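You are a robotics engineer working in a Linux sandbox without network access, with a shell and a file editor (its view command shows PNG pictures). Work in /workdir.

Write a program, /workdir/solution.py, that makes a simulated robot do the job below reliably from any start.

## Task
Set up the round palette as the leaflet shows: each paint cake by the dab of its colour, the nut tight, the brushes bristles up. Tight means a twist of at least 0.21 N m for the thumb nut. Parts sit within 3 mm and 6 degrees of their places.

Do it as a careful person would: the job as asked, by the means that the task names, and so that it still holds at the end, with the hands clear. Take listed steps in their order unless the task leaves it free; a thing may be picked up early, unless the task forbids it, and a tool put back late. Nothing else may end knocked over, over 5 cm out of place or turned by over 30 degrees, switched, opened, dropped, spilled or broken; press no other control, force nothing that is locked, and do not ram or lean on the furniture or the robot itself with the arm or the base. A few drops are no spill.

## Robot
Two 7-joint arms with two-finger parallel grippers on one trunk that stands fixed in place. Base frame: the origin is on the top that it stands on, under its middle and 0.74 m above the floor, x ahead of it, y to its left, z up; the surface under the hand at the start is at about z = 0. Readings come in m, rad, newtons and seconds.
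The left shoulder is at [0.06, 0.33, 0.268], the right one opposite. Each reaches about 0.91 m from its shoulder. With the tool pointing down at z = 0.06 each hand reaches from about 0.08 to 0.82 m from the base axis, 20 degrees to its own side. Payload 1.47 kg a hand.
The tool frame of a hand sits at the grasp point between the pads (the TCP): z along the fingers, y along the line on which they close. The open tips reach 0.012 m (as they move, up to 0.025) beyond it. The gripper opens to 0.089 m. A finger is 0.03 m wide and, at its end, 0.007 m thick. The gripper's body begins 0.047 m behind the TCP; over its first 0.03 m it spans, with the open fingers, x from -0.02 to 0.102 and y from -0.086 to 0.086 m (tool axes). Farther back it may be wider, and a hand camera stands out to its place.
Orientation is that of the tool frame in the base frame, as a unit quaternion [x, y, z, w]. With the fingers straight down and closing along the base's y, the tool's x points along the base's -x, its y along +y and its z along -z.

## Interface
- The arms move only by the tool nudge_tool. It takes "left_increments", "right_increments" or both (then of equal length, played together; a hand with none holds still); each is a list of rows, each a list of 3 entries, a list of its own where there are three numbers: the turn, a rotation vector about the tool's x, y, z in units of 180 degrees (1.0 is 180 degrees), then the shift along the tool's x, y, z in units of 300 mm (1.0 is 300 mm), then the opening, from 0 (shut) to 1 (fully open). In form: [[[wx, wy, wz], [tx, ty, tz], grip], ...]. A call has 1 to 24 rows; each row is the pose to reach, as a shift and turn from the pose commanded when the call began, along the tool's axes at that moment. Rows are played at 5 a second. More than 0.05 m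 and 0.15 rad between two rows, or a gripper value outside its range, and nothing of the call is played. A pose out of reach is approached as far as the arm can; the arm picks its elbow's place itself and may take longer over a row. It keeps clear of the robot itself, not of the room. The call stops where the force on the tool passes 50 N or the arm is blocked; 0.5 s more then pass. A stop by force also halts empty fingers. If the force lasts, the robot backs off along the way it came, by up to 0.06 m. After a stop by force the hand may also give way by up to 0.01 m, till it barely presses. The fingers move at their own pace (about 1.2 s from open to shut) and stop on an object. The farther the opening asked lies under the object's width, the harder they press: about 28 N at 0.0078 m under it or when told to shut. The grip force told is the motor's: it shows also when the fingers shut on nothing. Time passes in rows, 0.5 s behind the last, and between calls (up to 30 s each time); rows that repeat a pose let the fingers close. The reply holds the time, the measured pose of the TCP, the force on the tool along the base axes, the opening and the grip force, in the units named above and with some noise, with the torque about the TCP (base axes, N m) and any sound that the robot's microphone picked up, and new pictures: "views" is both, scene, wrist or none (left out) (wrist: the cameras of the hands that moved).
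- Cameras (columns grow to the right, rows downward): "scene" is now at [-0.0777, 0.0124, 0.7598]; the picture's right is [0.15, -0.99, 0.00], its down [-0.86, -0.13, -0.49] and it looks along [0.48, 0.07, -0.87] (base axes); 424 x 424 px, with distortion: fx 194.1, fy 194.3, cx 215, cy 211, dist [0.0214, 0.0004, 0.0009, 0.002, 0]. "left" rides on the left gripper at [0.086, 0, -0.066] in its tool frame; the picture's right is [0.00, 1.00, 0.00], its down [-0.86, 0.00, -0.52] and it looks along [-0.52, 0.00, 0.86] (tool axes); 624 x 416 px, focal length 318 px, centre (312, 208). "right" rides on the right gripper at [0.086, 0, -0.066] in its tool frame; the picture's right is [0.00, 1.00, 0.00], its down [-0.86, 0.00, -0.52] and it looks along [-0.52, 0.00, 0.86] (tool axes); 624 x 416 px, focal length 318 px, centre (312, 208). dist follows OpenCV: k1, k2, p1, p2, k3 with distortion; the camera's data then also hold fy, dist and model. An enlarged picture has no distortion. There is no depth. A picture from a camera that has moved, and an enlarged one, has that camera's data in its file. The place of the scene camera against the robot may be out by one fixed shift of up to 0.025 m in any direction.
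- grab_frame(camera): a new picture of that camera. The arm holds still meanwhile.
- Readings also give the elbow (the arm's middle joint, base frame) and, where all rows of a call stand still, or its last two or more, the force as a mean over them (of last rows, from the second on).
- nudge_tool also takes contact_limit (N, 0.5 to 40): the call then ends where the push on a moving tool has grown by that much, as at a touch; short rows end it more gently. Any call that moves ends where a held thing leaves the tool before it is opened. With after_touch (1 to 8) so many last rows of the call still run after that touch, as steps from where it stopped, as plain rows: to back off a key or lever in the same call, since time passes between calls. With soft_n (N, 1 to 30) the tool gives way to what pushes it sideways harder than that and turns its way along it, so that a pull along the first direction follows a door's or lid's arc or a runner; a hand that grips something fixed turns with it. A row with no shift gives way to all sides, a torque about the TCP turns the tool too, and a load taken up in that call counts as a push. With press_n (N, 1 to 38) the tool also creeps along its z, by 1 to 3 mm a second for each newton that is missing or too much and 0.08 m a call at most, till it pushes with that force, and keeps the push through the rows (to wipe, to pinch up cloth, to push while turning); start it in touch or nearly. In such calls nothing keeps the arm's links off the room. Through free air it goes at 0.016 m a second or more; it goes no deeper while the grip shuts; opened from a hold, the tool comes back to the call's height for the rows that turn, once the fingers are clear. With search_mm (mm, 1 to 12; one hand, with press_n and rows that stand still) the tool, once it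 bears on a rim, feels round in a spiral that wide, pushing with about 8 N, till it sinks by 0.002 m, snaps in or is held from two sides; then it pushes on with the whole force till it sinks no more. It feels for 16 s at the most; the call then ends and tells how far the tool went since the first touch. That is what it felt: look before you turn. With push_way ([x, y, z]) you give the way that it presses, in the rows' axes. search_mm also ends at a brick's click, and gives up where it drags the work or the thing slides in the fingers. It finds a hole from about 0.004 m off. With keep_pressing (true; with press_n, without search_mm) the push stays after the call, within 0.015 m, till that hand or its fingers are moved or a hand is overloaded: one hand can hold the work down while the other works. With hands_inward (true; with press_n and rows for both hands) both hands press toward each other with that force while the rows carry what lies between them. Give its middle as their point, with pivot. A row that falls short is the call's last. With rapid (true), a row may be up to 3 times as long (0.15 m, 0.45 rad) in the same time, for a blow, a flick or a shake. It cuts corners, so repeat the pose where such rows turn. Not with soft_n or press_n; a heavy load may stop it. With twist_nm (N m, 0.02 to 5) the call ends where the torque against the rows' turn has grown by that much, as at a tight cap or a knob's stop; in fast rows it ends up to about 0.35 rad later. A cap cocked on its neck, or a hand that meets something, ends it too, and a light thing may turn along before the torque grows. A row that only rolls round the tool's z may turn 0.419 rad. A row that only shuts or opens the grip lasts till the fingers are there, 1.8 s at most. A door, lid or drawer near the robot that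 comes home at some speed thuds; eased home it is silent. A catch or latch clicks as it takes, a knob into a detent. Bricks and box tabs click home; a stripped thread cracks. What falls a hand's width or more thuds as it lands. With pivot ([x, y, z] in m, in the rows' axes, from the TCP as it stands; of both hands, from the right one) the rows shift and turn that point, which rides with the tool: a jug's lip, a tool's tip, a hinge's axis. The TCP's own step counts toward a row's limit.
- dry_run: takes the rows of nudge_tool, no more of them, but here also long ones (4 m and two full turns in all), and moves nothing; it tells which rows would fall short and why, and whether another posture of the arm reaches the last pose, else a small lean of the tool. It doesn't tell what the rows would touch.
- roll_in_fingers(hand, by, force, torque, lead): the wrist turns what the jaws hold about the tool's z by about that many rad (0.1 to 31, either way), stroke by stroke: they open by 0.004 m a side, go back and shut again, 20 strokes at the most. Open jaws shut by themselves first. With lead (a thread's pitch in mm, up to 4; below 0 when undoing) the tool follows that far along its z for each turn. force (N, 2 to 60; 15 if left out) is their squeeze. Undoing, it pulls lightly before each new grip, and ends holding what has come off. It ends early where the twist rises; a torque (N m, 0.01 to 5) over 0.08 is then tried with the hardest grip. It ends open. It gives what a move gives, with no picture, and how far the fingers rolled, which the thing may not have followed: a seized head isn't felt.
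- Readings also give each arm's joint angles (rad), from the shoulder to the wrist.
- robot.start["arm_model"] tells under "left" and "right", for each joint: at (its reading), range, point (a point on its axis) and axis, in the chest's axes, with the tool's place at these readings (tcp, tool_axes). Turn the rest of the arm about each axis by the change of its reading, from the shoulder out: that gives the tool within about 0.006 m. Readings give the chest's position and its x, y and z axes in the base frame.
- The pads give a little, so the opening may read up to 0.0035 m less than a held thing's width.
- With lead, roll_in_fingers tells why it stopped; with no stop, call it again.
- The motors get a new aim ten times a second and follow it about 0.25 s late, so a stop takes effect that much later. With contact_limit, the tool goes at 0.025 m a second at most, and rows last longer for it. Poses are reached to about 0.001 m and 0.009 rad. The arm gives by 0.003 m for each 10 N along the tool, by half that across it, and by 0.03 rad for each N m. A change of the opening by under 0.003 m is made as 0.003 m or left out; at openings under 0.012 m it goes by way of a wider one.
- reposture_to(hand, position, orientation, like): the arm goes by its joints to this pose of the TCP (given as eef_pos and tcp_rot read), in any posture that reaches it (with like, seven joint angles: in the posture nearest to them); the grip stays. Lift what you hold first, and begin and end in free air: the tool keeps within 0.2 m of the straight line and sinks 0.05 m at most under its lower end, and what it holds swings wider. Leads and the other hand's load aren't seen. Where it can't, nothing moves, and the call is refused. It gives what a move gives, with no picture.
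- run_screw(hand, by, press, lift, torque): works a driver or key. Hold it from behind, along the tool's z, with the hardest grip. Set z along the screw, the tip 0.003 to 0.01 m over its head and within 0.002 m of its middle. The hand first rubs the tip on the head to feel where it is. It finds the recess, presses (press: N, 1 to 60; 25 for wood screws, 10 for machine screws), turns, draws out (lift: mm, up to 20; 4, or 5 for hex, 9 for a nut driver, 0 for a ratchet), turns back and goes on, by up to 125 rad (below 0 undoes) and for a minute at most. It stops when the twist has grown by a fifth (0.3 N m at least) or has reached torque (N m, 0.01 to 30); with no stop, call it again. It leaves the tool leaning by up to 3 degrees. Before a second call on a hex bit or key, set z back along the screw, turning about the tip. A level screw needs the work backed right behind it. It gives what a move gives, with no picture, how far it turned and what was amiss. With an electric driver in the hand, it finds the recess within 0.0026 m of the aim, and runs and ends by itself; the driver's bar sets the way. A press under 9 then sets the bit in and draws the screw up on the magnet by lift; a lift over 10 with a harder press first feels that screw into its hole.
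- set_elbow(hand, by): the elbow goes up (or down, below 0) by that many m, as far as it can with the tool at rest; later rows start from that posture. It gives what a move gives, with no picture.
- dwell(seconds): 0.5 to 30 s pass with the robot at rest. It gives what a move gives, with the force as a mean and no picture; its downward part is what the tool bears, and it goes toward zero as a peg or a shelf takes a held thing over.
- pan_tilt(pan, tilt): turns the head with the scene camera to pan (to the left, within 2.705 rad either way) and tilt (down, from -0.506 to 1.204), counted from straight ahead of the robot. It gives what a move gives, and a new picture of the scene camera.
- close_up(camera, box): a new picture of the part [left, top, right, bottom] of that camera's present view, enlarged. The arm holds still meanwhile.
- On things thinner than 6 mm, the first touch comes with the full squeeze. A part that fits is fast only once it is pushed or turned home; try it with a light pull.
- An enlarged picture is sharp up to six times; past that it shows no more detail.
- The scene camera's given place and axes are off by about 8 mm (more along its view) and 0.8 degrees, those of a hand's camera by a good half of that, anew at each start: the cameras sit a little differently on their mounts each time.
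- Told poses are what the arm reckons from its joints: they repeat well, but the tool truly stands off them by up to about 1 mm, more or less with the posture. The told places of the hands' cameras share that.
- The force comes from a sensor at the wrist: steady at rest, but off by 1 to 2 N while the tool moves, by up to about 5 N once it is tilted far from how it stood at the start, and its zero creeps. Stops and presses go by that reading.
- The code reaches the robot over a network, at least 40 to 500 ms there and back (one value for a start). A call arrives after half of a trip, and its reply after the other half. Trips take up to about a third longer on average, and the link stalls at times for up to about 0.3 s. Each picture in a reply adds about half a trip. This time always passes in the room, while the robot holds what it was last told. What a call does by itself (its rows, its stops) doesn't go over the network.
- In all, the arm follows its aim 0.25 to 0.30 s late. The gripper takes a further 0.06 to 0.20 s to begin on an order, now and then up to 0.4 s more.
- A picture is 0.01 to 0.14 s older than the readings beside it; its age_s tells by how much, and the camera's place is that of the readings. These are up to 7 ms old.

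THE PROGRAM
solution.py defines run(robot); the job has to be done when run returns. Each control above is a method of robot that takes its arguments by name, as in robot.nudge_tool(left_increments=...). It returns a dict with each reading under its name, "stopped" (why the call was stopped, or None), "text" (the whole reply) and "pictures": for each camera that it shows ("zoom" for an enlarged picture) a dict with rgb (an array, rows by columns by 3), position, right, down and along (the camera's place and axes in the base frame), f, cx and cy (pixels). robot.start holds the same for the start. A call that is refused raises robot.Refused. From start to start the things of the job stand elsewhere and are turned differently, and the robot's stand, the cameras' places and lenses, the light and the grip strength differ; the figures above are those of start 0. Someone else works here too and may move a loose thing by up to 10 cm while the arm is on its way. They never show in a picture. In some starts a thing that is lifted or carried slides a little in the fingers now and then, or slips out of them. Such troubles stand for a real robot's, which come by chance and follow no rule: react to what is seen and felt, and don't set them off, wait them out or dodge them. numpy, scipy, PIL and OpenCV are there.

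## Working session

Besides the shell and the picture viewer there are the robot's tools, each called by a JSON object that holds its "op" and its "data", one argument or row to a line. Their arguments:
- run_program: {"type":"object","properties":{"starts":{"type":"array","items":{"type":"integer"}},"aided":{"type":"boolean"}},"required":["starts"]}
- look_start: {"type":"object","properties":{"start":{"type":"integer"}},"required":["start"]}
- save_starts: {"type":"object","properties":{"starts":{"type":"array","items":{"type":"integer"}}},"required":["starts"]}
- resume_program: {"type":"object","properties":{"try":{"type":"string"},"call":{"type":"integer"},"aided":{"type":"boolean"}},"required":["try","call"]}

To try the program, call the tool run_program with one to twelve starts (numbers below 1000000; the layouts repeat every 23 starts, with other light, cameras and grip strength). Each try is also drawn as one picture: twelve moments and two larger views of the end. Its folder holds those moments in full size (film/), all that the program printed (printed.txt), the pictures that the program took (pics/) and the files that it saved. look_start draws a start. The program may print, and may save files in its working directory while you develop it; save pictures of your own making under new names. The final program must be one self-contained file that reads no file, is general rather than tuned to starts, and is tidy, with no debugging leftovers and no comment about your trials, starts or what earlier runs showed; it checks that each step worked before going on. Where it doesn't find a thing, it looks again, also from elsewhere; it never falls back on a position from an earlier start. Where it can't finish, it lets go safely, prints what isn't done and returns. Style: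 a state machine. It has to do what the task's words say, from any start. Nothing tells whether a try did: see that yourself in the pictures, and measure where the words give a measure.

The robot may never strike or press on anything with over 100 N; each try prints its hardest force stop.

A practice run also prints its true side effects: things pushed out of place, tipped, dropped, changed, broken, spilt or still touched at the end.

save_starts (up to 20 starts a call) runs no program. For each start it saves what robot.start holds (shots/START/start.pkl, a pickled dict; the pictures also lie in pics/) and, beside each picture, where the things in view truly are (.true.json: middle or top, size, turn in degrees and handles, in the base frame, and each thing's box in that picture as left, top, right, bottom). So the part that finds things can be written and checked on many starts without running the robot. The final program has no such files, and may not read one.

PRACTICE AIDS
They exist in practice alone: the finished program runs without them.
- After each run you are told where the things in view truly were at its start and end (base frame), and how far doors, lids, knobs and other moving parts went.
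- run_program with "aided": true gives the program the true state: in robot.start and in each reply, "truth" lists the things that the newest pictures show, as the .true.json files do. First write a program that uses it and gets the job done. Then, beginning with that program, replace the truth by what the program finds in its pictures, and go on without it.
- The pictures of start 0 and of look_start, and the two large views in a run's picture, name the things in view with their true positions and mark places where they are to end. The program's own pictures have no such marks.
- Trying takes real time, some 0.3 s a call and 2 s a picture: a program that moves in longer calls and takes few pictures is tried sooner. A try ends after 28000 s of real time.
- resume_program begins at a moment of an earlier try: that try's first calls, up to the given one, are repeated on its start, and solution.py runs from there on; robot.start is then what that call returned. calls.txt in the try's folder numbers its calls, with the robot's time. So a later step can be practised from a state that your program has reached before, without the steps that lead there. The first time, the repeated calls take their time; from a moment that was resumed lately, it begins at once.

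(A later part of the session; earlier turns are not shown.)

View /workdir/pics/m.png

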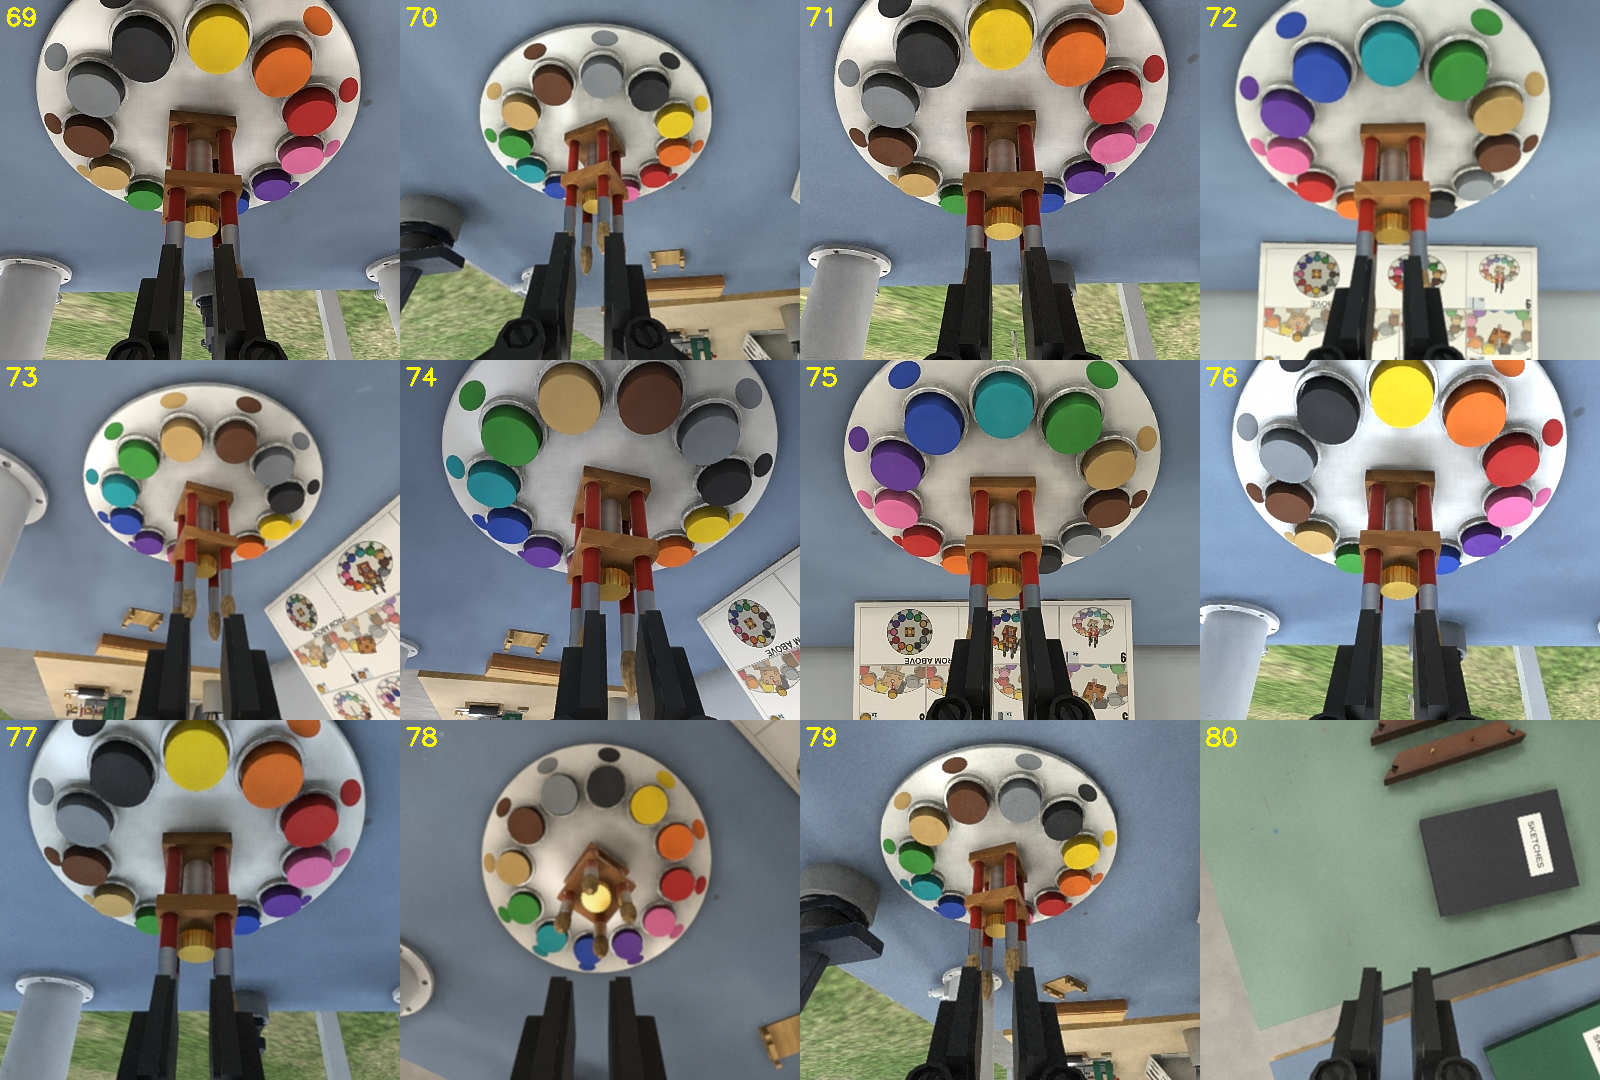

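```bash
cd /workdir; ls; wc -l src/*; cat src/p9_job.py
```

```text
__pycache__
dev
pics
runs
shots
solution.py
src
start0
   363 src/p1_base.py
   257 src/p2_arm.py
   282 src/p3_room.py
   138 src/p4_view.py
   229 src/p5_fit.py
   192 src/p6a_find.py
    96 src/p6b_seek.py
   231 src/p7_eyes.py
    95 src/p8_grip.py
   424 src/p9_job.py
  2307 total
# ---------------------------------------------------------------------------------------------
# The job
# ---------------------------------------------------------------------------------------------

SURVEY_SPOTS = np.array([(0.32, 0, 0), (0.55, 0.1, 0), (0.12, 0.1, 0),
                         (0.3, 0.38, 0), (0.55, 0.5, 0), (0.2, 0.68, 0)])       # on the left side
SLIM_OPENING = 0.012
NEARBY = 0.14               # how far from its last place a part is looked for first
STRAY = 0.008               # how far beside its reckoned place a part may go in
GUARD_N, INSERT_N, PULL_N = 5, 8, 3
MISSES = 4                  # setbacks with a part in the hand, after which it is gripped anew
PATIENCE = 20               # setbacks without progress, after which the job is given up
REVIEWS = 3


class State(Enum):
    SURVEY = auto()
    CHOOSE = auto()
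    SEARCH = auto()
    APPROACH = auto()
    GRASP = auto()
    CARRY = auto()
    ALIGN = auto()
    INSERT = auto()
    TIGHTEN = auto()
    RELEASE = auto()
    VERIFY = auto()
    SET_DOWN = auto()
    RECOVER = auto()
    REVIEW = auto()
    FINISH = auto()
    DONE = auto()


class Job:
    """The state machine. Each state is the method of its name, which returns the next state."""

    def __init__(self, robot):
        link = Link(robot)
        self.room = Room([Arm(link, side) for side in ("left", "right")])
        self.eyes = Eyes(link, self.room)
        self.slots = leaflet_slots()
        self.room.parts = [Part(slot.kind, slot.colour) for slot in self.slots if not slot.screwed]
        self.arm = self.room.arms[0]    # the arm at work
        self.slot = self.part = None    # the step in hand
        self.surveyed = False
        self.progress = 0               # the most slots that have been filled so far
        self.setbacks = 0               # since the last progress
        self.misses = 0                 # setbacks since the part was gripped
        self.reviews = 0

    def run(self):
        state = State.SURVEY
        while state is not State.DONE:
            state = self.step(state)

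    def step(self, state):
        try:
            return getattr(self, state.name.lower())()
        except Setback as setback:
            print(f"{state.name.lower()}: {setback}")
            return State.RECOVER

    # -- helpers ------------------------------------------------------------------------------

    def tool_for(self, pose):
        """The tool pose, nearest to the present one, that has the part at pose."""
        arm = self.arm
        return matched(self.part.kind, pose, arm.aim @ arm.hold) @ inverse(arm.hold)

    def over_seat(self, height):
        return self.tool_for(self.room.dish @ self.slot.pose @ frame(height * UP))

    def gap_to_seat(self):
        return (self.arm.pose @ self.arm.hold)[2, 3] - self.slot.pose[2, 3]

    def move(self, goal, **options):
        """A straight move that nothing should stop."""
        stopped = self.arm.glide(goal, **options)
        if stopped:
            raise Setback(f"the {self.arm.side} hand was stopped: {stopped}")

    def tour(self, arm, spots, distance):
        """Views of those of the spots that the arm can get over, one by one."""
        self.arm, views = arm, []
        arm.set_opening(SLIM_OPENING)
        for spot in spots:
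            earlier = [view for view in views if norm(view.middle - spot) < 0.1]
            with suppress(NoWay):
                views.append(self.eyes.look_at(arm, spot, distance, earlier=earlier))
                yield views[-1]

    def sweep(self, arm):
        return self.tour(arm, SURVEY_SPOTS * [1, arm.outward, 1], 0.48)

    def search_views(self):
        """Views round the part's last place, then of the dish, then all over the table."""
        room = self.room
        for pose in (self.part.pose, room.dish):
            if pose is not None:
                spot = pose[:3, 3] * [1, 1, 0]
                arm = min(room.arms, key=lambda arm: norm(arm.shoulder - spot) - 0.1 * (arm is self.arm))
                yield from self.tour(arm, [spot, spot], 0.36)
        for arm in (self.arm, room.other(self.arm)):
            yield from self.sweep(arm)

    def sight_part(self):
        """Looks at the part under the open hand. Returns the tool pose that grips it."""
        part, expected = self.part, self.part.pose[:3, 3]
        self.eyes.notice([self.eyes.snap(self.arm)], NEARBY, expected)
        if not part.merit or norm(part.pose[:3, 3] - expected) > 0.015:
            raise Setback(f"the {part} is not where it was")
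        return self.tool_for(part.pose)

    def line_up_with_holes(self, view):
        """Lays the brush's slot through its holes in the two plates, as these sit now."""
        hole = PLATE_HOLES[norm(PLATE_HOLES[:, :2] - self.slot.pose[:2, 3]).argmin()]
        lower, upper = (slot for slot in self.slots if slot.kind is PLATE)
        seat = self.eyes.seat_of(view, upper.part, upper)
        if seat is not None:
            upper.part.seat = seat
        bottom, top = (apply(slot.part.seat, hole[None])[0] for slot in (lower, upper))
        axis = unit(top - bottom)
        self.slot.pose = aligned(frame(bottom + axis * (BRUSH.height - PLATE.height) / 2), axis)

    def check_load(self):
        if not self.arm.is_gripping():
            raise Setback(f"the {self.part} has left the fingers")

    def lower(self):
        """Lowers the part in its slot until it touches."""
        axis = (self.room.dish @ self.slot.pose)[:3, 2]
        self.arm.glide(moved(self.arm.aim, -axis * (self.gap_to_seat() + 0.006)),
                       stride=0.01, contact_limit=INSERT_N)

    def is_home(self):
        """Whether the part is far enough in to be let go; the nut has to stand a light pull."""
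        self.check_load()
        gap = self.gap_to_seat()
        if norm(self.arm.pose[:2, 3] - self.over_seat(gap)[:2, 3]) > STRAY:
            raise Setback(f"the {self.part} has slid past its place")
        if self.part.kind is not NUT or gap > NUT.drop:
            return gap <= self.part.kind.drop
        self.arm.press_down(GUARD_N)
        if self.arm.rise(0.004, stride=0.0015, contact_limit=PULL_N) and self.gap_to_seat() < gap + 0.001:
            return True
        self.lower()
        return False

    def let_go(self):
        """Opens the fingers just enough; the part stays where it is."""
        arm, part = self.arm, self.part
        part.pose = arm.pose @ arm.hold
        arm.set_opening(2 * part.kind.radius + RELEASE_PLAY)
        arm.load = None

    def put_down(self):
        """Lowers the load until it touches whatever is below, and lets go."""
        self.arm.rise(-self.arm.lowest() - 0.003, stride=0.02, contact_limit=GUARD_N)
        self.let_go()
        self.part.lose()

    def back_off(self):
        """Gets the hand up into free air; a load that is gone or stuck is given up."""
        arm = self.arm
        if arm.load and (not arm.is_gripping() or arm.rise(0.015, stride=0.005, contact_limit=INSERT_N)):
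            self.let_go()
            self.part.lose()
        if not arm.load and arm.is_gripping():
            arm.set_opening(arm.opening + RELEASE_PLAY)
        if arm.lowest() < CRUISE + BRUSH.height:
            arm.rise(max(CRUISE - arm.lowest(), 0.02), stride=0.02, contact_limit=2 * INSERT_N)

    def enter(self, slot, seat):
        """Notes that the part sits in that slot, at seat."""
        self.part.seat, slot.part = seat, self.part
        self.room.place_dish(self.room.dish)
        self.room.shunned, self.misses = [], 0
        filled = sum(slot.part is not None for slot in self.slots)
        if filled > self.progress:
            self.progress, self.setbacks = filled, 0

    def strike(self, part):
        """Notes that a part is not in its place after all."""
        part.lose()
        for slot in self.slots:
            if slot.part is part:
                slot.part = None

    # -- states -------------------------------------------------------------------------------

    def survey(self):
        """Charts the table, calibrates both cameras on the dish and finds the parts."""
        room, eyes = self.room, self.eyes
        arms = sorted(room.arms, key=lambda arm: arm.outward * arm.pose[1, 3])
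        views = [view for arm in arms for view in self.sweep(arm)]
        if not eyes.spot_dish(views):
            raise Setback("the dish is not to be seen")
        eyes.chart(views)
        for self.arm in reversed(arms):
            views.append(eyes.calibrate(self.arm))
        table = eyes.chart(views)
        eyes.notice(views, 0.4)
        room.clutter = clutter(*table, room.solids())
        self.surveyed = True
        return State.CHOOSE

    def choose(self):
        """Takes up the leaflet's next step."""
        self.slot = next((slot for slot in self.slots if slot.part is None), None)
        if self.slot is None:
            return State.REVIEW
        if self.slot.screwed:
            self.part = self.slots[self.slots.index(self.slot) - 1].part
            return State.TIGHTEN
        self.part = min(filter(self.slot.is_for, self.room.loose()),
                        key=lambda part: (part.merit > 0, part.attempts))
        return State.APPROACH if self.part.merit else State.SEARCH

    def search(self):
        """Looks for a part that is lost; it may turn out to sit in its place."""
        part, tried = self.part, []
        for view in self.search_views():
            self.eyes.notice([view], 0.4)
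            if not part.merit:
                with suppress(NoWay):
                    self.eyes.seek(view, part, tried)
            if part.merit:
                seat = inverse(self.room.dish) @ part.pose
                for slot in self.slots:
                    if slot.part is None and part.seat is None and slot.is_for(part) and slot.holds(seat):
                        self.enter(slot, matched(part.kind, seat, slot.pose))
                return State.CHOOSE
        raise Setback(f"the {part} is not to be found")

    def approach(self):
        """Brings an open hand over the part and looks whether it is still there."""
        room, part, kind = self.room, self.part, self.part.kind
        part.attempts += 1
        choice = (choose_grip(room, part, fitting_holds(kind), partial(place_ways, room, part, self.slot), self.arm)
                  or choose_grip(room, part, spare_holds(kind), partial(lay_ways, room, part), self.arm))
        if choice is None:
            part.lose()
            raise Setback(f"no hand can take the {part}")
        self.arm, self.arm.hold, picks = choice
        room.make_way_for(self.arm)
        self.arm.set_opening(2 * kind.radius + FINGER_PLAY)
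        room.travel_by_any(self.arm, picks)
        self.move(moved(self.sight_part(), min(lift_for(kind, part.pose), 0.05) * UP))
        return State.GRASP

    def grasp(self):
        """Goes down to the part, grips it and lifts it."""
        arm, part, width = self.arm, self.part, 2 * self.part.kind.radius
        goal = self.sight_part()
        self.room.shun(arm, goal)
        if self.room.finger_room(goal[None], arm.opening, part)[0] < 0.001:
            raise Setback(f"there is no room for the fingers at the {part}")
        if norm(goal[:2, 3] - arm.aim[:2, 3]) > 0.001:
            self.move(moved(goal, (arm.aim[2, 3] - goal[2, 3]) * UP))
        stopped = arm.glide(goal, contact_limit=GUARD_N) and arm.pose[2, 3] > goal[2, 3] + 0.002
        if not stopped:
            arm.set_opening(width - SQUEEZE)
        if stopped or not arm.is_gripping() or arm.opening > width + 0.003:
            part.lose()
            raise Setback(f"the fingers have not got the {part}")
        arm.load, self.misses = part, 0
        self.move(moved(goal, lift_for(part.kind, part.pose) * UP), stride=0.02)
        self.check_load()
        return State.CARRY

    def carry(self):
        """Takes the part over its slot. A hand with a brush cannot see the dish from there."""
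        arm, part = self.arm, self.part
        if part.kind is BRUSH or self.misses:
            view = self.eyes.view_dish(arm)
            self.eyes.measure_hold(view)
            if part.kind is BRUSH:
                self.line_up_with_holes(view)
        ways = place_ways(self.room, part, self.slot, arm, arm.hold)
        if not ways:
            return State.SET_DOWN
        self.room.travel_by_any(arm, ways)
        self.check_load()
        return State.ALIGN

    def align(self):
        """Measures the part in the fingers against the dish, from high up and from just above."""
        arm, eyes, kind = self.arm, self.eyes, self.part.kind
        side_view = eyes.view_from_aside(arm) if kind is BRUSH else None
        view = eyes.snap(arm)
        if kind is BRUSH:
            unmoved = side_view is None or eyes.register(side_view)
        else:
            unmoved = eyes.follow_dish(view)
        eyes.measure_hold(view, side_view)
        if not unmoved and not self.misses:
            raise Setback("the dish is not where it was")
        if not self.room.descents(arm, self.over_seat(0)[None], self.slot.rise,
                                  2 * kind.radius + RELEASE_PLAY, self.part):
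            raise Setback(f"as the {self.part} sits in the fingers, they have no room")
        self.move(self.over_seat(self.slot.mouth + 0.012), stride=0.02, contact_limit=INSERT_N)
        if kind is not BRUSH:
            view = eyes.snap(arm)
            eyes.measure_hold(view)
            eyes.follow_dish(view)
        return State.INSERT

    def insert(self):
        """Lowers the part until it touches; if that is too early, presses and feels for the hole."""
        arm, part = self.arm, self.part
        self.move(self.over_seat(self.slot.mouth + 0.005), stride=0.01, contact_limit=INSERT_N)
        self.lower()
        feel = {"search_mm": 4}
        aids = {BRUSH: [{}, {}, {}], NUT: [feel]}.get(part.kind, [{}, {}, feel, {}])
        while not self.is_home():
            gap = self.gap_to_seat()
            if not aids:
                self.room.shun(arm, self.over_seat(0))
                raise Setback(f"the {part} stopped {gap * 1000:.1f} mm over its seat")
            arm.press_down(INSERT_N, **aids.pop(0))
            if part.kind.drop < self.gap_to_seat() < gap - 0.003:
                self.lower()
        if self.gap_to_seat() < -0.004:
            raise Setback(f"the {part} has met nothing at its seat")
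        return State.RELEASE

    def tighten(self):
        """Grips the nut from straight above and screws it down until it takes the twist."""
        room, nut, hold = self.room, self.part, hold_for(NUT, NUT.grips[0])
        if self.misses:
            self.eyes.view_dish(self.arm)
        if not place_ways(room, nut, self.slot, self.arm, hold):
            self.arm = room.other(self.arm)
        arm, arm.hold = self.arm, hold
        room.make_way_for(arm)
        arm.set_opening(2 * NUT.radius + RELEASE_PLAY)
        room.travel_by_any(arm, place_ways(room, nut, self.slot, arm, hold))
        if not self.eyes.follow_dish(self.eyes.snap(arm)) and not self.misses:
            raise Setback("the dish is not where it was")
        for _ in range(6):
            self.move(self.over_seat(max(nut.seat[2, 3] - self.slot.pose[2, 3], 0)), contact_limit=GUARD_N)
            stopped = arm.roll(20, force=15, torque=TIGHTENING_NM, lead=THREAD_PITCH_MM)["stopped"]
            nut.seat[2, 3] = self.slot.pose[2, 3] + self.gap_to_seat()
            if stopped and "torque" in stopped and self.gap_to_seat() < SEAT_SHIFT:
                return State.RELEASE
        self.strike(nut)
        raise Setback("the nut does not get tight")

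    def release(self):
        self.let_go()
        self.part.pose = self.room.dish @ self.slot.pose
        self.move(self.over_seat(self.slot.rise), stride=0.02)
        return State.VERIFY

    def verify(self):
        """Looks whether the part sits in its slot, from other sides if need be."""
        eyes, part, slot = self.eyes, self.part, self.slot
        views = [] if part.kind is BRUSH else [eyes.snap(self.arm)]
        seat = eyes.seat_of(views[0], part, slot) if views and eyes.follow_dish(views[0]) else None
        outward = unit(self.room.dish[:3, :3] @ slot.pose[:3, 3] * [1, 1, 0])
        while seat is None and len(views) < 3:
            views.append(eyes.view_dish(self.arm, 0.15, views, [unit(outward + UP)]))
            seat = eyes.seat_of(views[-1], part, slot)
        if seat is None:
            self.strike(part)
            raise Setback(f"the {part} does not sit in its place")
        self.enter(slot, seat)
        return State.CHOOSE

    def set_down(self):
        """Lays the load on a free spot, so that it can be gripped anew."""
        room, arm = self.room, self.arm
        way = room.travel_by_any(arm, lay_ways(room, self.part, arm, arm.hold))
        room.shun(arm, way.top)
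        self.put_down()
        return State.RECOVER

    def recover(self):
        """Gets the hand clear after a setback and decides where to go on."""
        self.setbacks += 1
        self.misses += 1
        if self.setbacks > PATIENCE:
            return State.FINISH
        self.back_off()
        if not self.surveyed:
            return State.SURVEY
        if self.arm.load:
            return State.CARRY if self.misses < MISSES else State.SET_DOWN
        return State.CHOOSE

    def review(self):
        """Looks whether the cakes and brushes, which nothing fastens, are all still in place."""
        if self.reviews == REVIEWS:
            return State.FINISH
        self.reviews += 1
        self.arm.set_opening(SLIM_OPENING)
        doubtful, views = [slot for slot in self.slots if slot.kind in (CAKE, BRUSH)], []
        while doubtful and len(views) < 5:
            outward = unit(self.room.dish[:3, :3] @ doubtful[0].pose[:3, 3] * [1, 1, 0])
            views.append(self.eyes.view_dish(self.arm, 0.15, views, [unit(outward + UP)] if views else []))
            doubtful = [slot for slot in doubtful if self.eyes.seat_of(views[-1], slot.part, slot) is None]
        for slot in doubtful:
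            print(f"review: the {slot} does not sit in its place")
            self.strike(slot.part)
        return State.CHOOSE if doubtful else State.FINISH

    def finish(self):
        """Lets go, takes the hands clear and tells what is not done."""
        try:
            if self.arm.load:
                self.put_down()
            self.back_off()
            for arm in (self.arm, self.room.other(self.arm)):
                self.room.park(arm)
        except Setback as setback:
            print(f"finish: {setback}")
        missing = [f"{slot} (tight)" if slot.screwed else str(slot) for slot in self.slots if slot.part is None]
        print("not in place: " + ", ".join(missing) if missing else "the palette is set up")
        return State.DONE


def run(robot):
    Job(robot).run()
```

```bash
cd /workdir; cat src/p1_base.py src/p2_arm.py
```

```text
"""Sets up the round palette as its leaflet shows.

The hand cameras survey the table and are calibrated on the dish. A state machine then takes
the parts in the leaflet's order: it locates a part, grips it, measures how it sits in the
fingers and where the dish stands, inserts it by feel and checks by eye that it is seated.
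Lengths are in m, angles in rad; poses are 4 x 4 matrices in the base frame.
"""
from contextlib import suppress
from copy import copy
from dataclasses import dataclass
from enum import Enum, auto
from functools import partial

import cv2
import numpy as np
from scipy import ndimage, stats
from scipy.optimize import least_squares, linear_sum_assignment
from scipy.sparse.csgraph import dijkstra
from scipy.spatial.transform import Rotation

# ---------------------------------------------------------------------------------------------
# The kit
# ---------------------------------------------------------------------------------------------


@dataclass(frozen=True)
class Grip:
    """A way to hold an upright part: the fingers close along its y."""
    pitch: float        # of the fingers from straight down; above 0 the camera is on top
    depth: float        # how far the fingers' leading corner passes the part's axis
    level: float        # of the fingers' lowest corner, over the part's underside
    cost: float


@dataclass(frozen=True)
class Kind:
    """Shape of a part. Its frame sits at its middle, with z pointing up once it is in place."""
    name: str
    colours: tuple
    radius: float       # half the side, if it is square
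    height: float
    drop: float         # from this far over its seat it slides home when it is let go
    grips: tuple
    rounding: float = 0.0       # radius of its rims
    boss: float = 0.0           # height of a narrower stub under it
    square: bool = False
    reversible: bool = True
    mirror: float = 0.0         # share of its outline that may vanish as it mirrors the mat

    @property
    def span(self):
        """From where to where along its z the part has its full width and its own colour."""
        foot = -self.height / 2
        return (foot, foot + BRUSH_HANDLE) if self is BRUSH else (foot + self.boss, -foot)


# The cakes in the order of the leaflet's steps 2 to 4.
CAKE_ORDER = ("pink", "red", "orange", "yellow", "green", "teal", "blue", "purple",
              "black", "grey", "brown", "beige")
CAKE = Kind("paint cake", CAKE_ORDER, 0.0189, 0.019, 0.003, (
    Grip(0, 0.015, 0.008, 0), Grip(0.3, 0.021, 0.008, 0.6), Grip(-0.3, 0.021, 0.008, 1),
    Grip(0.6, 0.021, 0.008, 1.4), Grip(-0.6, 0.018, 0.008, 2), Grip(0.9, 0.016, 0.008, 2.5)),
    rounding=0.002)
PLATE = Kind("brush plate", ("wood",), 0.0275, 0.014, 0.006, (
    Grip(0.54, 0.012, 0.002, 0), Grip(0.72, 0.014, 0.002, 0.5), Grip(0.3, 0.018, 0.002, 0.5),
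    Grip(0, 0.015, 0.002, 0.8), Grip(-0.5, 0.010, 0.002, 2)), square=True)
SLEEVE = Kind("spacer sleeve", ("steel",), 0.011, 0.050, 0.01, (
    Grip(0, 0.015, 0.026, 0), Grip(0.35, 0.019, 0.022, 0.6), Grip(-0.3, 0.019, 0.022, 1),
    Grip(0.8, 0.009, 0.012, 2), Grip(-0.8, 0.009, 0.012, 2.5), Grip(1.1, 0.009, 0.016, 2.5)),
    mirror=0.15)
NUT = Kind("thumb nut", ("brass",), 0.0135, 0.018, 0.004, (
    Grip(0, 0.015, 0.007, 0), Grip(0.4, 0.021, 0.004, 1), Grip(-0.4, 0.018, 0.004, 1.5),
    Grip(0.8, 0.0115, -0.004, 3), Grip(-0.8, 0.0115, -0.004, 3.5)), boss=0.006, reversible=False)
BRUSH = Kind("brush", ("lacquer",), 0.0056, 0.162, 0.009, (
    Grip(-0.75, 0.007, 0.103, 0), Grip(-1.0, 0.007, 0.104, 0.7), Grip(-1.2, 0.006, 0.107, 2),
    Grip(-1.0, 0.0045, 0.092, 1.5), Grip(-1.2, 0.0045, 0.092, 2.5), Grip(1.35, 0.0045, 0.093, 4),
    Grip(1.4, 0.007, 0.115, 6)), reversible=False)
KINDS = (BRUSH, PLATE, SLEEVE, NUT, CAKE)

DISH_RADIUS, DISH_FLOOR = 0.136, 0.012
WELL_RING, WELL_RADIUS, WELL_RIM = 0.095, 0.023, 0.019
DAB_RING, DAB_LEVEL, DAB_HALF_AXES = 0.1255, 0.0127, (0.0073, 0.0116)
POST_HALF, POST_SHOULDER, POST_TOP = 0.005, 0.090, 0.100
CRUISE = POST_TOP + 0.015       # things are carried with their underside at this height
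THREAD_START, THREAD_PITCH_MM = 0.0975, 1.25
TIGHTENING_NM = 0.30            # the task asks for 0.21 at least
SEAT_SHIFT, BRUSH_SEAT_SHIFT, SEAT_TURN = 0.0025, 0.005, np.radians(5.5)
PLATE_HOLES = 0.0187 * np.array([(1, 1, 0), (1, -1, 0), (-1, 1, 0), (-1, -1, 0)])
PLATE_HOLE_RADIUS, PLATE_SQUARE_HALF = 0.0066, 0.0055
SLEEVE_BORE = 0.0072
NUT_BORE, NUT_BOSS_RADIUS, NUT_MEAN_RADIUS = 0.004, 0.0083, 0.0131
BRUSH_TAPER, BRUSH_HANDLE, BRUSH_FERRULE = 0.012, 0.105, 0.133    # from the handle's end
BRUSH_END_RADIUS = 0.003
BRUSH_ON_REST, REST_SPAN, REST_HALF_WIDTH, REST_TOP = 0.018, (0.043, 0.111), 0.02, 0.02
LEAFLET_WIDTH, LEAFLET_HEIGHT, LEAFLET_LEAN, LEAFLET_DEPTH = 0.42, 0.27, np.radians(30), 0.2
CLUTTER_HEIGHT = 0.035

# The dabs, anticlockwise from the dish's x axis, along which the post's sides run.
DAB_ORDER = ("yellow", "black", "grey", "brown", "beige", "green", "teal", "blue", "purple",
             "pink", "red", "orange")
COLOURS = {"pink": (222, 116, 164), "red": (186, 57, 55), "orange": (222, 115, 51),
           "yellow": (234, 205, 46), "green": (71, 151, 69), "teal": (51, 155, 164),
           "blue": (58, 84, 175), "purple": (108, 70, 161), "black": (60, 60, 61),
           "grey": (138, 144, 149), "brown": (108, 73, 56), "beige": (192, 162, 104),
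           "white": (230, 231, 224), "wood": (205, 140, 80), "brass": (180, 150, 70),
           "glint": (255, 255, 200), "gold": (200, 155, 50), "lacquer": (170, 55, 45),
           "steel": (140, 142, 144), "bore": (40, 44, 52), "mat": (112, 130, 152)}
SHEENS = {"brass": ("gold", "glint"), "steel": ("bore",)}       # how else a metal may look

# ---------------------------------------------------------------------------------------------
# Geometry
# ---------------------------------------------------------------------------------------------

UP = np.array([0.0, 0.0, 1.0])


class Setback(Exception):
    """A step could not be carried out; the state machine tries it afresh."""


class NoWay(Setback):
    """A move could not be planned or was refused; nothing has moved."""


def frame(position=(0, 0, 0), turn=(0, 0, 0)):
    """Pose(s) from position(s) and rotation vector(s)."""
    position, turn = np.broadcast_arrays(np.asarray(position, float), np.asarray(turn, float))
    pose = np.tile(np.eye(4), position.shape[:-1] + (1, 1))
    matrices = Rotation.from_rotvec(turn.reshape(-1, 3).copy()).as_matrix()
    pose[..., :3, :3] = matrices.reshape(position.shape + (3,))
    pose[..., :3, 3] = position
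    return pose


OVERTURNED = frame(turn=(np.pi, 0, 0))


def yawed(angles):
    return frame(turn=np.multiply.outer(angles, UP))


def moved(pose, shift):
    """The pose(s) shifted along the base axes."""
    return frame(shift) @ pose


def inverse(pose):
    return np.linalg.inv(pose)


def apply(pose, points):
    """Points (n, 3) carried by pose(s) (..., 4, 4)."""
    return points @ np.swapaxes(pose[..., :3, :3], -1, -2) + pose[..., None, :3, 3]


def turn_of(pose):
    return Rotation.from_matrix(pose[..., :3, :3]).as_rotvec()


def norm(vectors):
    return np.sqrt(np.einsum("...i,...i", vectors, vectors))


def unit(vectors):
    return vectors / np.maximum(norm(vectors), 1e-12)[..., None]


def round_trip(count):
    return np.arange(count) * 2 * np.pi / count


def heading(angles):
    return np.stack([np.cos(angles), np.sin(angles), np.zeros_like(angles)], -1)


SPOKES = heading(round_trip(len(DAB_ORDER)))      # toward the wells and dabs, in the dish's frame


def bearing_of(pose):
    """The direction in which the pose's z points, seen from above."""
    return np.arctan2(pose[1, 2], pose[0, 2])


def between(start, end, shares):
    """Poses on the straight way from start to end."""
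    shares = np.asarray(shares, float)[:, None]
    step = inverse(start) @ end
    return start @ frame(shares * step[:3, 3], shares * turn_of(step))


def aligned(pose, axis):
    """The pose turned about its origin, the shortest way, until its z lies along axis."""
    cross = np.cross(pose[:3, 2], axis)
    angle = np.arctan2(norm(cross), pose[:3, 2] @ axis)
    about = unit(cross) if norm(cross) > 1e-9 else pose[:3, 0]
    result = frame(turn=about * angle) @ pose
    result[:3, 3] = pose[:3, 3]
    return result


def levelled(pose, level):
    """The pose set upright at that height."""
    return moved(aligned(pose, UP), (level - pose[2, 3]) * UP)


def lean(pose):
    """Angle between the pose's z and the vertical."""
    return np.arccos(np.clip(pose[..., 2, 2], -1, 1))


@dataclass(eq=False)
class Solid:
    """A cylinder about its pose's z, or a box where two half widths are given."""
    pose: np.ndarray
    half_width: object
    half_height: float

    def distance(self, points):
        local = np.abs((points - self.pose[:3, 3]) @ self.pose[:3, :3])
        if np.ndim(self.half_width):
            excess = local - [*self.half_width, self.half_height]
        else:
            excess = np.stack([norm(local[..., :2]) - self.half_width,
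                               local[..., 2] - self.half_height], -1)
        return norm(np.maximum(excess, 0)) + np.minimum(excess.max(-1), 0)

    @property
    def reach(self):
        return np.hypot(np.linalg.norm(self.half_width), self.half_height)


def solid_of(kind, pose, margin=0.0):
    radius = kind.radius + margin
    return Solid(pose, (radius, radius) if kind.square else radius, kind.height / 2 + margin)


def nearest(solids, points, within=0.15):
    """Distance from each point to the nearest solid; solids farther off are skipped."""
    flat = points.reshape(-1, 3)
    result = np.full(len(flat), within)
    for solid in solids:
        near = norm(flat - solid.pose[:3, 3]) < solid.reach + within
        if near.any():
            result[near] = np.minimum(result[near], solid.distance(flat[near]))
    return result.reshape(points.shape[:-1])


@dataclass(eq=False)
class Part:
    """One part of the kit, and what is known of it."""
    kind: Kind
    colour: str
    pose: np.ndarray = None     # where it was seen last
    merit: float = 0.0          # how sure that sighting was
    rest: Solid = None          # the rest that a brush lies on
    seat: np.ndarray = None     # its place in the dish's frame, once it is in
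    upset: bool = False         # whether it may lie any way up, on anything
    attempts: int = 0

    def __str__(self):
        return f"{self.colour} {self.kind.name}" if self.kind is CAKE else self.kind.name

    def lose(self):
        """Notes that only a close look can tell where the part is."""
        self.merit, self.upset, self.seat = 0.0, True, None


@dataclass(eq=False)
class Slot:
    """Where a part belongs."""
    kind: Kind
    colour: str
    pose: np.ndarray            # in the dish's frame
    mouth: float                # how far over its seat the part first meets the well, post or hole
    screwed: bool = False       # whether the part of the step before is screwed down to it
    part: Part = None           # what fills it

    def __str__(self):
        return str(Part(self.kind, self.colour))

    @property
    def rise(self):
        """How far over its seat the part arrives: clear of the post and of the brushes."""
        if self.kind is BRUSH:
            return BRUSH.height + 0.03
        return max(self.mouth + 0.03, CRUISE - self.pose[2, 3] + self.kind.height / 2)

    def is_for(self, part):
        return part.kind is self.kind and part.colour == self.colour

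    def holds(self, pose):
        """Whether a part at that pose in the dish's frame sits in this slot."""
        error = inverse(self.pose) @ matched(self.kind, pose, self.pose)
        shift = np.hypot(norm(error[:2, 3]), max(error[2, 3], 0))
        return (shift < (BRUSH_SEAT_SHIFT if self.kind is BRUSH else SEAT_SHIFT)
                and norm(turn_of(error)) < SEAT_TURN)


def leaflet_slots():
    """The places of all parts, in the order of the leaflet's steps."""
    def slot(kind, colour, foot, mouth, spot=(0, 0, 0), screwed=False):
        return Slot(kind, colour, frame(spot + (foot + kind.height / 2) * UP), mouth - foot, screwed)

    wells = dict(zip(DAB_ORDER, SPOKES * WELL_RING))
    lower_plate = DISH_FLOOR + PLATE.height
    return [*[slot(CAKE, colour, DISH_FLOOR, WELL_RIM, wells[colour]) for colour in CAKE_ORDER],
            slot(PLATE, "wood", DISH_FLOOR, POST_TOP),
            slot(SLEEVE, "steel", lower_plate, POST_TOP),
            slot(PLATE, "wood", lower_plate + SLEEVE.height, POST_TOP),
            slot(NUT, "brass", THREAD_START, POST_TOP),
            slot(NUT, "brass", POST_SHOULDER, POST_TOP, screwed=True),
            *[slot(BRUSH, "lacquer", DISH_FLOOR, POST_SHOULDER, hole) for hole in PLATE_HOLES]]


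def matched(kind, pose, like):
    """Of the poses in which a part looks as it does at pose, the one that is nearest to like."""
    if kind.reversible and pose[:3, 2] @ like[:3, 2] < 0:
        pose = pose @ OVERTURNED
    turn = inverse(pose) @ like
    spin = np.arctan2(turn[1, 0] - turn[0, 1], turn[0, 0] + turn[1, 1])
    return pose @ yawed(np.round(spin / (np.pi / 2)) * np.pi / 2 if kind.square else spin)


def balls_of(kind, pose):
    """Balls (x, y, z, radius) that fill a part."""
    size = min(kind.radius, kind.height / 2, 0.007)
    spread, top = kind.radius - size, kind.height / 2 - size
    ring = heading(round_trip(8)) * spread
    if kind.square:
        ring[1::2] *= np.sqrt(2)
    ring = np.vstack([ring, np.zeros(3)]) if spread > 0 else np.zeros((1, 3))
    levels = np.linspace(-top, top, int(np.ceil(top / size)) + 1)
    centres = apply(pose, np.concatenate([ring + level * UP for level in levels]))
    return np.c_[centres, np.full(len(centres), size)]


def skin_of(kind, count=50):
    """Spots spread over a part's body, and their normals times the areas that they stand for."""
    low, high = kind.span
    shares = (np.arange(count)[:, None] + 0.5) / count
    outward = heading(np.arange(count) * np.pi * (3 - np.sqrt(5)))
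    rim = outward / np.abs(outward).max(1, keepdims=True) if kind.square else outward
    wall, face = rim * kind.radius + (low + shares * (high - low)) * UP, rim * kind.radius * np.sqrt(shares)
    normals = [2 * (high - low) * (np.trunc(rim) if kind.square else rim),
               *(np.tile(side * kind.radius * UP, (count, 1)) for side in (-1, 1))]
    return np.vstack([wall, face + low * UP, face + high * UP]), np.vstack(normals) * np.pi * kind.radius / count


def ball_gap(first, second):
    """Least gap between two sets of balls (..., n, 4) and (..., m, 4)."""
    centres, others = first[..., :3], second[..., :3]
    squares = (norm(centres)[..., :, None] ** 2 + norm(others)[..., None, :] ** 2
               - 2 * centres @ np.swapaxes(others, -1, -2))
    gaps = np.sqrt(np.maximum(squares, 0)) - first[..., :, None, 3] - second[..., None, :, 3]
    return gaps.min((-1, -2))


def carried(pose, balls):
    """Balls (n, 4) carried by pose(s)."""
    centres = apply(pose, balls[:, :3])
    return np.concatenate([centres, np.broadcast_to(balls[:, 3:], centres.shape[:-1] + (1,))], -1)


# ---------------------------------------------------------------------------------------------
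# The robot
# ---------------------------------------------------------------------------------------------

FULL_OPENING = 0.0888
FINGER_HALF_WIDTH = 0.015
ELBOW_FOLD = 3.1            # beyond this angle the forearm comes too near the upper arm
FINGERS_DOWN = OVERTURNED
CAMERA_MOUNT = frame((0.0863, 0, -0.0664), (0, -0.5435, 0)) @ yawed(np.pi / 2)
GRIPPER_BODY = np.array([(0, y, -0.068, 0.023) for y in (-0.03, -0.01, 0.01, 0.03)]
                        + [(0, y, -0.1, 0.032) for y in (-0.02, 0.02)]
                        + [(0, 0, -0.135, 0.046), (0, 0, -0.17, 0.048), (0, 0, -0.21, 0.042), (0, 0, -0.25, 0.042)]
                        + [(-0.046, 0, -0.092, 0.02), (-0.046, 0, -0.115, 0.02)]
                        + [(0.094, 0, -0.08, 0.021), (0.072, 0, -0.103, 0.009), (0.055, 0, -0.115, 0.009)])
COLUMN = np.array([(0, 0, -0.01, 0.066), (0, 0, 0.04, 0.052), (0, 0, 0.09, 0.05), (0, 0, 0.14, 0.05),
                   (0, 0, 0.19, 0.055), (-0.06, 0, 0.03, 0.033)])
MAST = np.array([(0, 0, 0.02, 0.03), (0, 0, 0.06, 0.025), (0, 0, 0.1, 0.022), (-0.04, 0, 0.12, 0.025)]
                + [(-0.14 * (z - 0.12), 0, z, 0.022) for z in np.arange(0.14, 0.72, 0.03)]
                + [(-0.08, 0, 0.76, 0.08)])


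def fingertip(opening):
    """How far the tips reach beyond the TCP; the fingers swing on parallel links."""
    return np.sqrt(0.055 ** 2 - (opening / 2 - 0.0089) ** 2) - 0.030


def finger_balls(opening):
    """The fingers and their links, as balls in the tool frame."""
    tip, half = fingertip(opening), opening / 2
    joint = np.array([0, half + 0.010, tip - 0.045, 0.013])
    knuckle = np.array([0, 0.045 + 0.355 * opening, -0.04 - 0.4 * opening, 0.012])
    one = np.array([(x, half + 0.0035, tip - z, 0.0035)
                    for x in np.linspace(-0.0125, 0.0125, 5) for z in (0.003, 0.011)]
                   + [(x, half + 0.007, tip - z, 0.0075) for x in (-0.008, 0.008) for z in (0.022, 0.034)]
                   + [joint, (joint + knuckle) / 2, knuckle])
    return np.vstack([one, one * [1, -1, 1, 1]])


def hand_balls(opening):
    return np.vstack([finger_balls(opening), GRIPPER_BODY])


class Link:
    """The line to the robot; it keeps the newest readings."""

    def __init__(self, robot):
        self.robot = robot
        self.readings = dict(robot.start)

    def call(self, control, **arguments):
        try:
            reply = getattr(self.robot, control)(**arguments)
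        except self.robot.Refused as refusal:
            raise NoWay(f"{control} was refused: {refusal}") from refusal
        self.readings.update(reply)
        return reply


class Arm:
    """Kinematics and moves of one arm, and what its hand holds."""

    def __init__(self, link, side):
        self.link, self.side = link, side
        model = link.readings["arm_model"][side]
        chest = np.array(link.readings["chest position"])
        self.zero = np.array(model["at"])
        self.low, self.high = np.array(model["range"]).T
        self.high[3] = min(self.high[3], ELBOW_FOLD)
        self.points = np.array(model["point"]) + chest
        self.axes = unit(np.array(model["axis"]))
        self.flange = frame(np.array(model["tcp"]) + chest,
                            Rotation.from_matrix(np.array(model["tool_axes"]).T).as_rotvec())
        self.shoulder = self.points[1]
        self.outward = np.sign(self.shoulder[1])
        self.column = COLUMN + [*self.shoulder[:2], 0, 0]
        self.aim = self.pose                # the pose last commanded
        self.grip = self.opening            # the opening last commanded
        self.mount_shifts = []              # of the camera's told place from CAMERA_MOUNT
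        self.camera_error = np.eye(4)       # of the camera's true pose from the told one
        self.mat_tint = None                # the mat's tint as that camera sees it
        self.load = None                    # the part in the fingers
        self.hold = None                    # its pose in the tool frame
        self.at_rest = self.keep_out()      # where the arm stands while the other one works

    def reading(self, name):
        return self.link.readings[f"{self.side}_{name}"]

    @property
    def pose(self):
        return frame(self.reading("eef_pos"), Rotation.from_quat(self.reading("tcp_rot")).as_rotvec())

    @property
    def joints(self):
        return np.array(self.reading("joint angles"))

    @property
    def opening(self):
        return self.reading("width")

    def forward(self, postures):
        """Tool poses, and points on and directions of the joint axes, for postures (n, 7)."""
        turns = frame(turn=(postures - self.zero)[..., None] * self.axes)
        turns[..., :3, 3] = self.points - np.einsum("njab,jb->nja", turns[..., :3, :3], self.points)
        chain = turns.copy()
        for joint in range(1, 7):
            chain[:, joint] = chain[:, joint - 1] @ turns[:, joint]
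        axes = np.einsum("njab,jb->nja", chain[..., :3, :3], self.axes)
        points = np.einsum("njab,jb->nja", chain[..., :3, :3], self.points) + chain[..., :3, 3]
        return chain[:, -1] @ self.flange, points, axes

    def solve(self, poses, seeds, steps=12):
        """Postures near the seeds that reach the poses, and which of them do."""
        postures = np.array(seeds, float)
        for _ in range(steps):
            tools, points, axes = self.forward(postures)
            error = np.c_[poses[:, :3, 3] - tools[:, :3, 3],
                          0.3 * turn_of(poses[:, :3, :3] @ np.swapaxes(tools[:, :3, :3], 1, 2))]
            columns = np.concatenate([np.cross(axes, tools[:, None, :3, 3] - points), 0.3 * axes], -1)
            free = np.ones_like(postures)
            for _ in range(2):
                usable = columns * free[..., None]
                gram = np.swapaxes(usable, 1, 2) @ usable + 2e-4 * np.eye(6)
                change = (usable @ np.linalg.solve(gram, error[..., None]))[..., 0]
                free *= ~(((postures <= self.low + 0.06) & (change < 0))
                          | ((postures >= self.high - 0.06) & (change > 0)))
            change /= np.maximum(np.abs(change).max(1, keepdims=True) / 0.5, 1)
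            postures = np.clip(postures + change, self.low + 0.06, self.high - 0.06)
        return postures, norm(error) < 0.002

    def postures_for(self, poses):
        """Elbow-up postures for the poses: (indices of the poses, postures)."""
        swings = np.array([(0, 0), (0.9, 0), (-0.9, 0), (0, 1.6), (0, -1.6), (0, 2.8), (0, -2.8)])
        index = np.repeat(np.arange(len(poses)), len(swings))
        elbow, wrist = np.tile(swings, (len(poses), 1)).T
        toward = poses[index, :3, 3] - 0.2 * poses[index, :3, 2] - self.shoulder
        bearing = np.arctan2(toward[:, 1], toward[:, 0]) * self.axes[0, 2]
        seeds = np.tile([0, -0.1, 0, 2.1, 0, 1.0, 0], (len(index), 1))
        seeds[:, 0], seeds[:, 2], seeds[:, 4] = bearing - 0.8 * elbow, elbow, wrist
        tools, _, axes = self.forward(seeds)
        across, wanted = tools[:, :3, 0], poses[index, :3, 0]
        seeds[:, 6] = np.arctan2(np.sum(np.cross(across, wanted) * axes[:, 6], 1), np.sum(across * wanted, 1))
        postures, reached = self.solve(poses[index], np.clip(seeds, self.low + 0.1, self.high - 0.1), 25)
        return index[reached], postures[reached]

    def strain(self, postures):
        """How awkward the postures are: twisted, stretched, bent back or near a joint's stop."""
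        room = np.minimum(postures - self.low, self.high - postures)
        return (0.5 * postures[:, 2] ** 2 + 0.12 * postures[:, 4] ** 2
                + 6 * (np.maximum(0.35 - room, 0) ** 2).sum(1)
                + 3 * np.maximum(0.7 - postures[:, 3], 0) + 1.5 * np.maximum(0.2 - postures[:, 5], 0))

    def shape(self, postures):
        """Tool poses, and the upper arm and the forearm as balls."""
        tools, points, axes = self.forward(postures)
        shoulder, bend, elbow, wrist = (points[:, joint] for joint in (1, 2, 3, 4))
        along = axes[:, 4] * np.sum((wrist - elbow) * axes[:, 4], 1, keepdims=True)

        def balls(*entries):
            return np.stack([np.c_[centre, np.full(len(centre), radius)] for centre, radius in entries], 1)

        upper = balls(*[(shoulder + share * (bend - shoulder) + side * axes[:, 1], 0.05)
                        for share in (0, 0.25) for side in (-0.045, 0.045)],
                      *[(shoulder + share * (bend - shoulder), 0.055) for share in (0.5, 0.75)],
                      *[(elbow + side * axes[:, 3], 0.05) for side in (-0.045, 0.045)])
        lower = balls(*[(wrist - share * along, 0.05) for share in (0.8, 0.6, 0.4, 0.2)],
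                      *[(wrist + side * axes[:, 5], 0.042) for side in (-0.025, 0.025)])
        return tools, upper, lower

    def balls(self):
        """The whole arm as it stands."""
        _, upper, lower = self.shape(self.joints[None])
        return np.vstack([self.column, upper[0], lower[0], carried(self.pose, hand_balls(self.opening))])

    def keep_out(self):
        """The room that the robot keeps free round this arm; more round the links that move."""
        balls = np.vstack([self.balls(), carried(self.pose, self.burden())])
        balls[len(self.column):, 3] += 0.015
        return balls

    def burden(self):
        """The hand and what it holds, as balls in the tool frame."""
        balls = hand_balls(self.opening)
        return np.vstack([balls, balls_of(self.load.kind, self.hold)]) if self.load else balls

    def lowest(self):
        """Height of the lowest point of the hand and of what it holds."""
        balls = carried(self.pose, self.burden())
        return (balls[:, 2] - balls[:, 3]).min()

    def is_gripping(self):
        """Whether something keeps the fingers from the opening that they were told."""
        return self.opening > self.grip + 0.0025

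    def _play(self, poses, **options):
        steps = inverse(self.aim) @ poses
        grip = float(np.clip(self.grip / FULL_OPENING, 0, 1))
        rows = [[(turn_of(step) / np.pi).tolist(), (step[:3, 3] / 0.3).tolist(), grip] for step in steps]
        reply = self.link.call("nudge_tool", **{f"{self.side}_increments": rows}, **options)
        return reply["stopped"] or next((f"{key}: {reply[key]}" for key in reply if "out of reach" in key), None)

    def _resync(self):
        if norm(self.pose[:3, 3] - self.aim[:3, 3]) > 0.003 or norm(turn_of(inverse(self.aim) @ self.pose)) > 0.03:
            self.aim = self.pose

    def glide(self, goal, stride=0.035, **options):
        """Moves the tool straight to goal. Returns why it was stopped, if it was."""
        start = self.aim
        way = goal[:3, 3] - start[:3, 3]
        count = int(np.ceil(max(norm(way) / stride, norm(turn_of(inverse(start) @ goal)) / 0.12, 1)))
        poses = between(start, goal, np.arange(1, count + 1) / count)
        stopped = None
        for first in range(0, count, 24):
            stopped = self._play(poses[first:first + 24], **options)
            self.aim = poses[first:first + 24][-1]
            if stopped:
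                share = (self.pose[:3, 3] - start[:3, 3]) @ way / max(way @ way, 1e-9)
                self.aim = between(start, goal, [share])[0]
                break
        self._resync()
        return stopped

    def rise(self, height, **options):
        return self.glide(moved(self.aim, height * UP), **options)

    def set_opening(self, opening):
        self.grip = opening
        self._play(self.aim[None])

    def press_down(self, force, **options):
        self._play(np.stack([self.aim] * 2), press_n=force, push_way=(-self.aim[2, :3]).tolist(), **options)
        self.aim = self.pose

    def swing(self, posture, goal=None, halvings=3):
        """Goes by the joints to that posture, or to goal in the like of it; by halves if refused."""
        goal = self.forward(posture[None])[0][0] if goal is None else goal
        try:
            reply = self.link.call("reposture_to", hand=self.side, position=goal[:3, 3].tolist(),
                                   orientation=Rotation.from_matrix(goal[:3, :3]).as_quat().tolist(),
                                   like=posture.tolist())
        except NoWay:
            if not halvings or not self.load:
                raise
            self.swing((self.joints + posture) / 2, None, halvings - 1)
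            self.swing(posture, goal, halvings - 1)
            return
        self.aim = goal
        self._resync()
        if reply["stopped"]:
            raise Setback(f"the {self.side} arm was stopped on its way: {reply['stopped']}")

    def roll(self, angle, **options):
        """Screws on what is between the jaws. Returns the reply."""
        reply = self.link.call("roll_in_fingers", hand=self.side, by=angle, **options)
        self.aim, self.grip = self.pose, self.opening
        return reply
```

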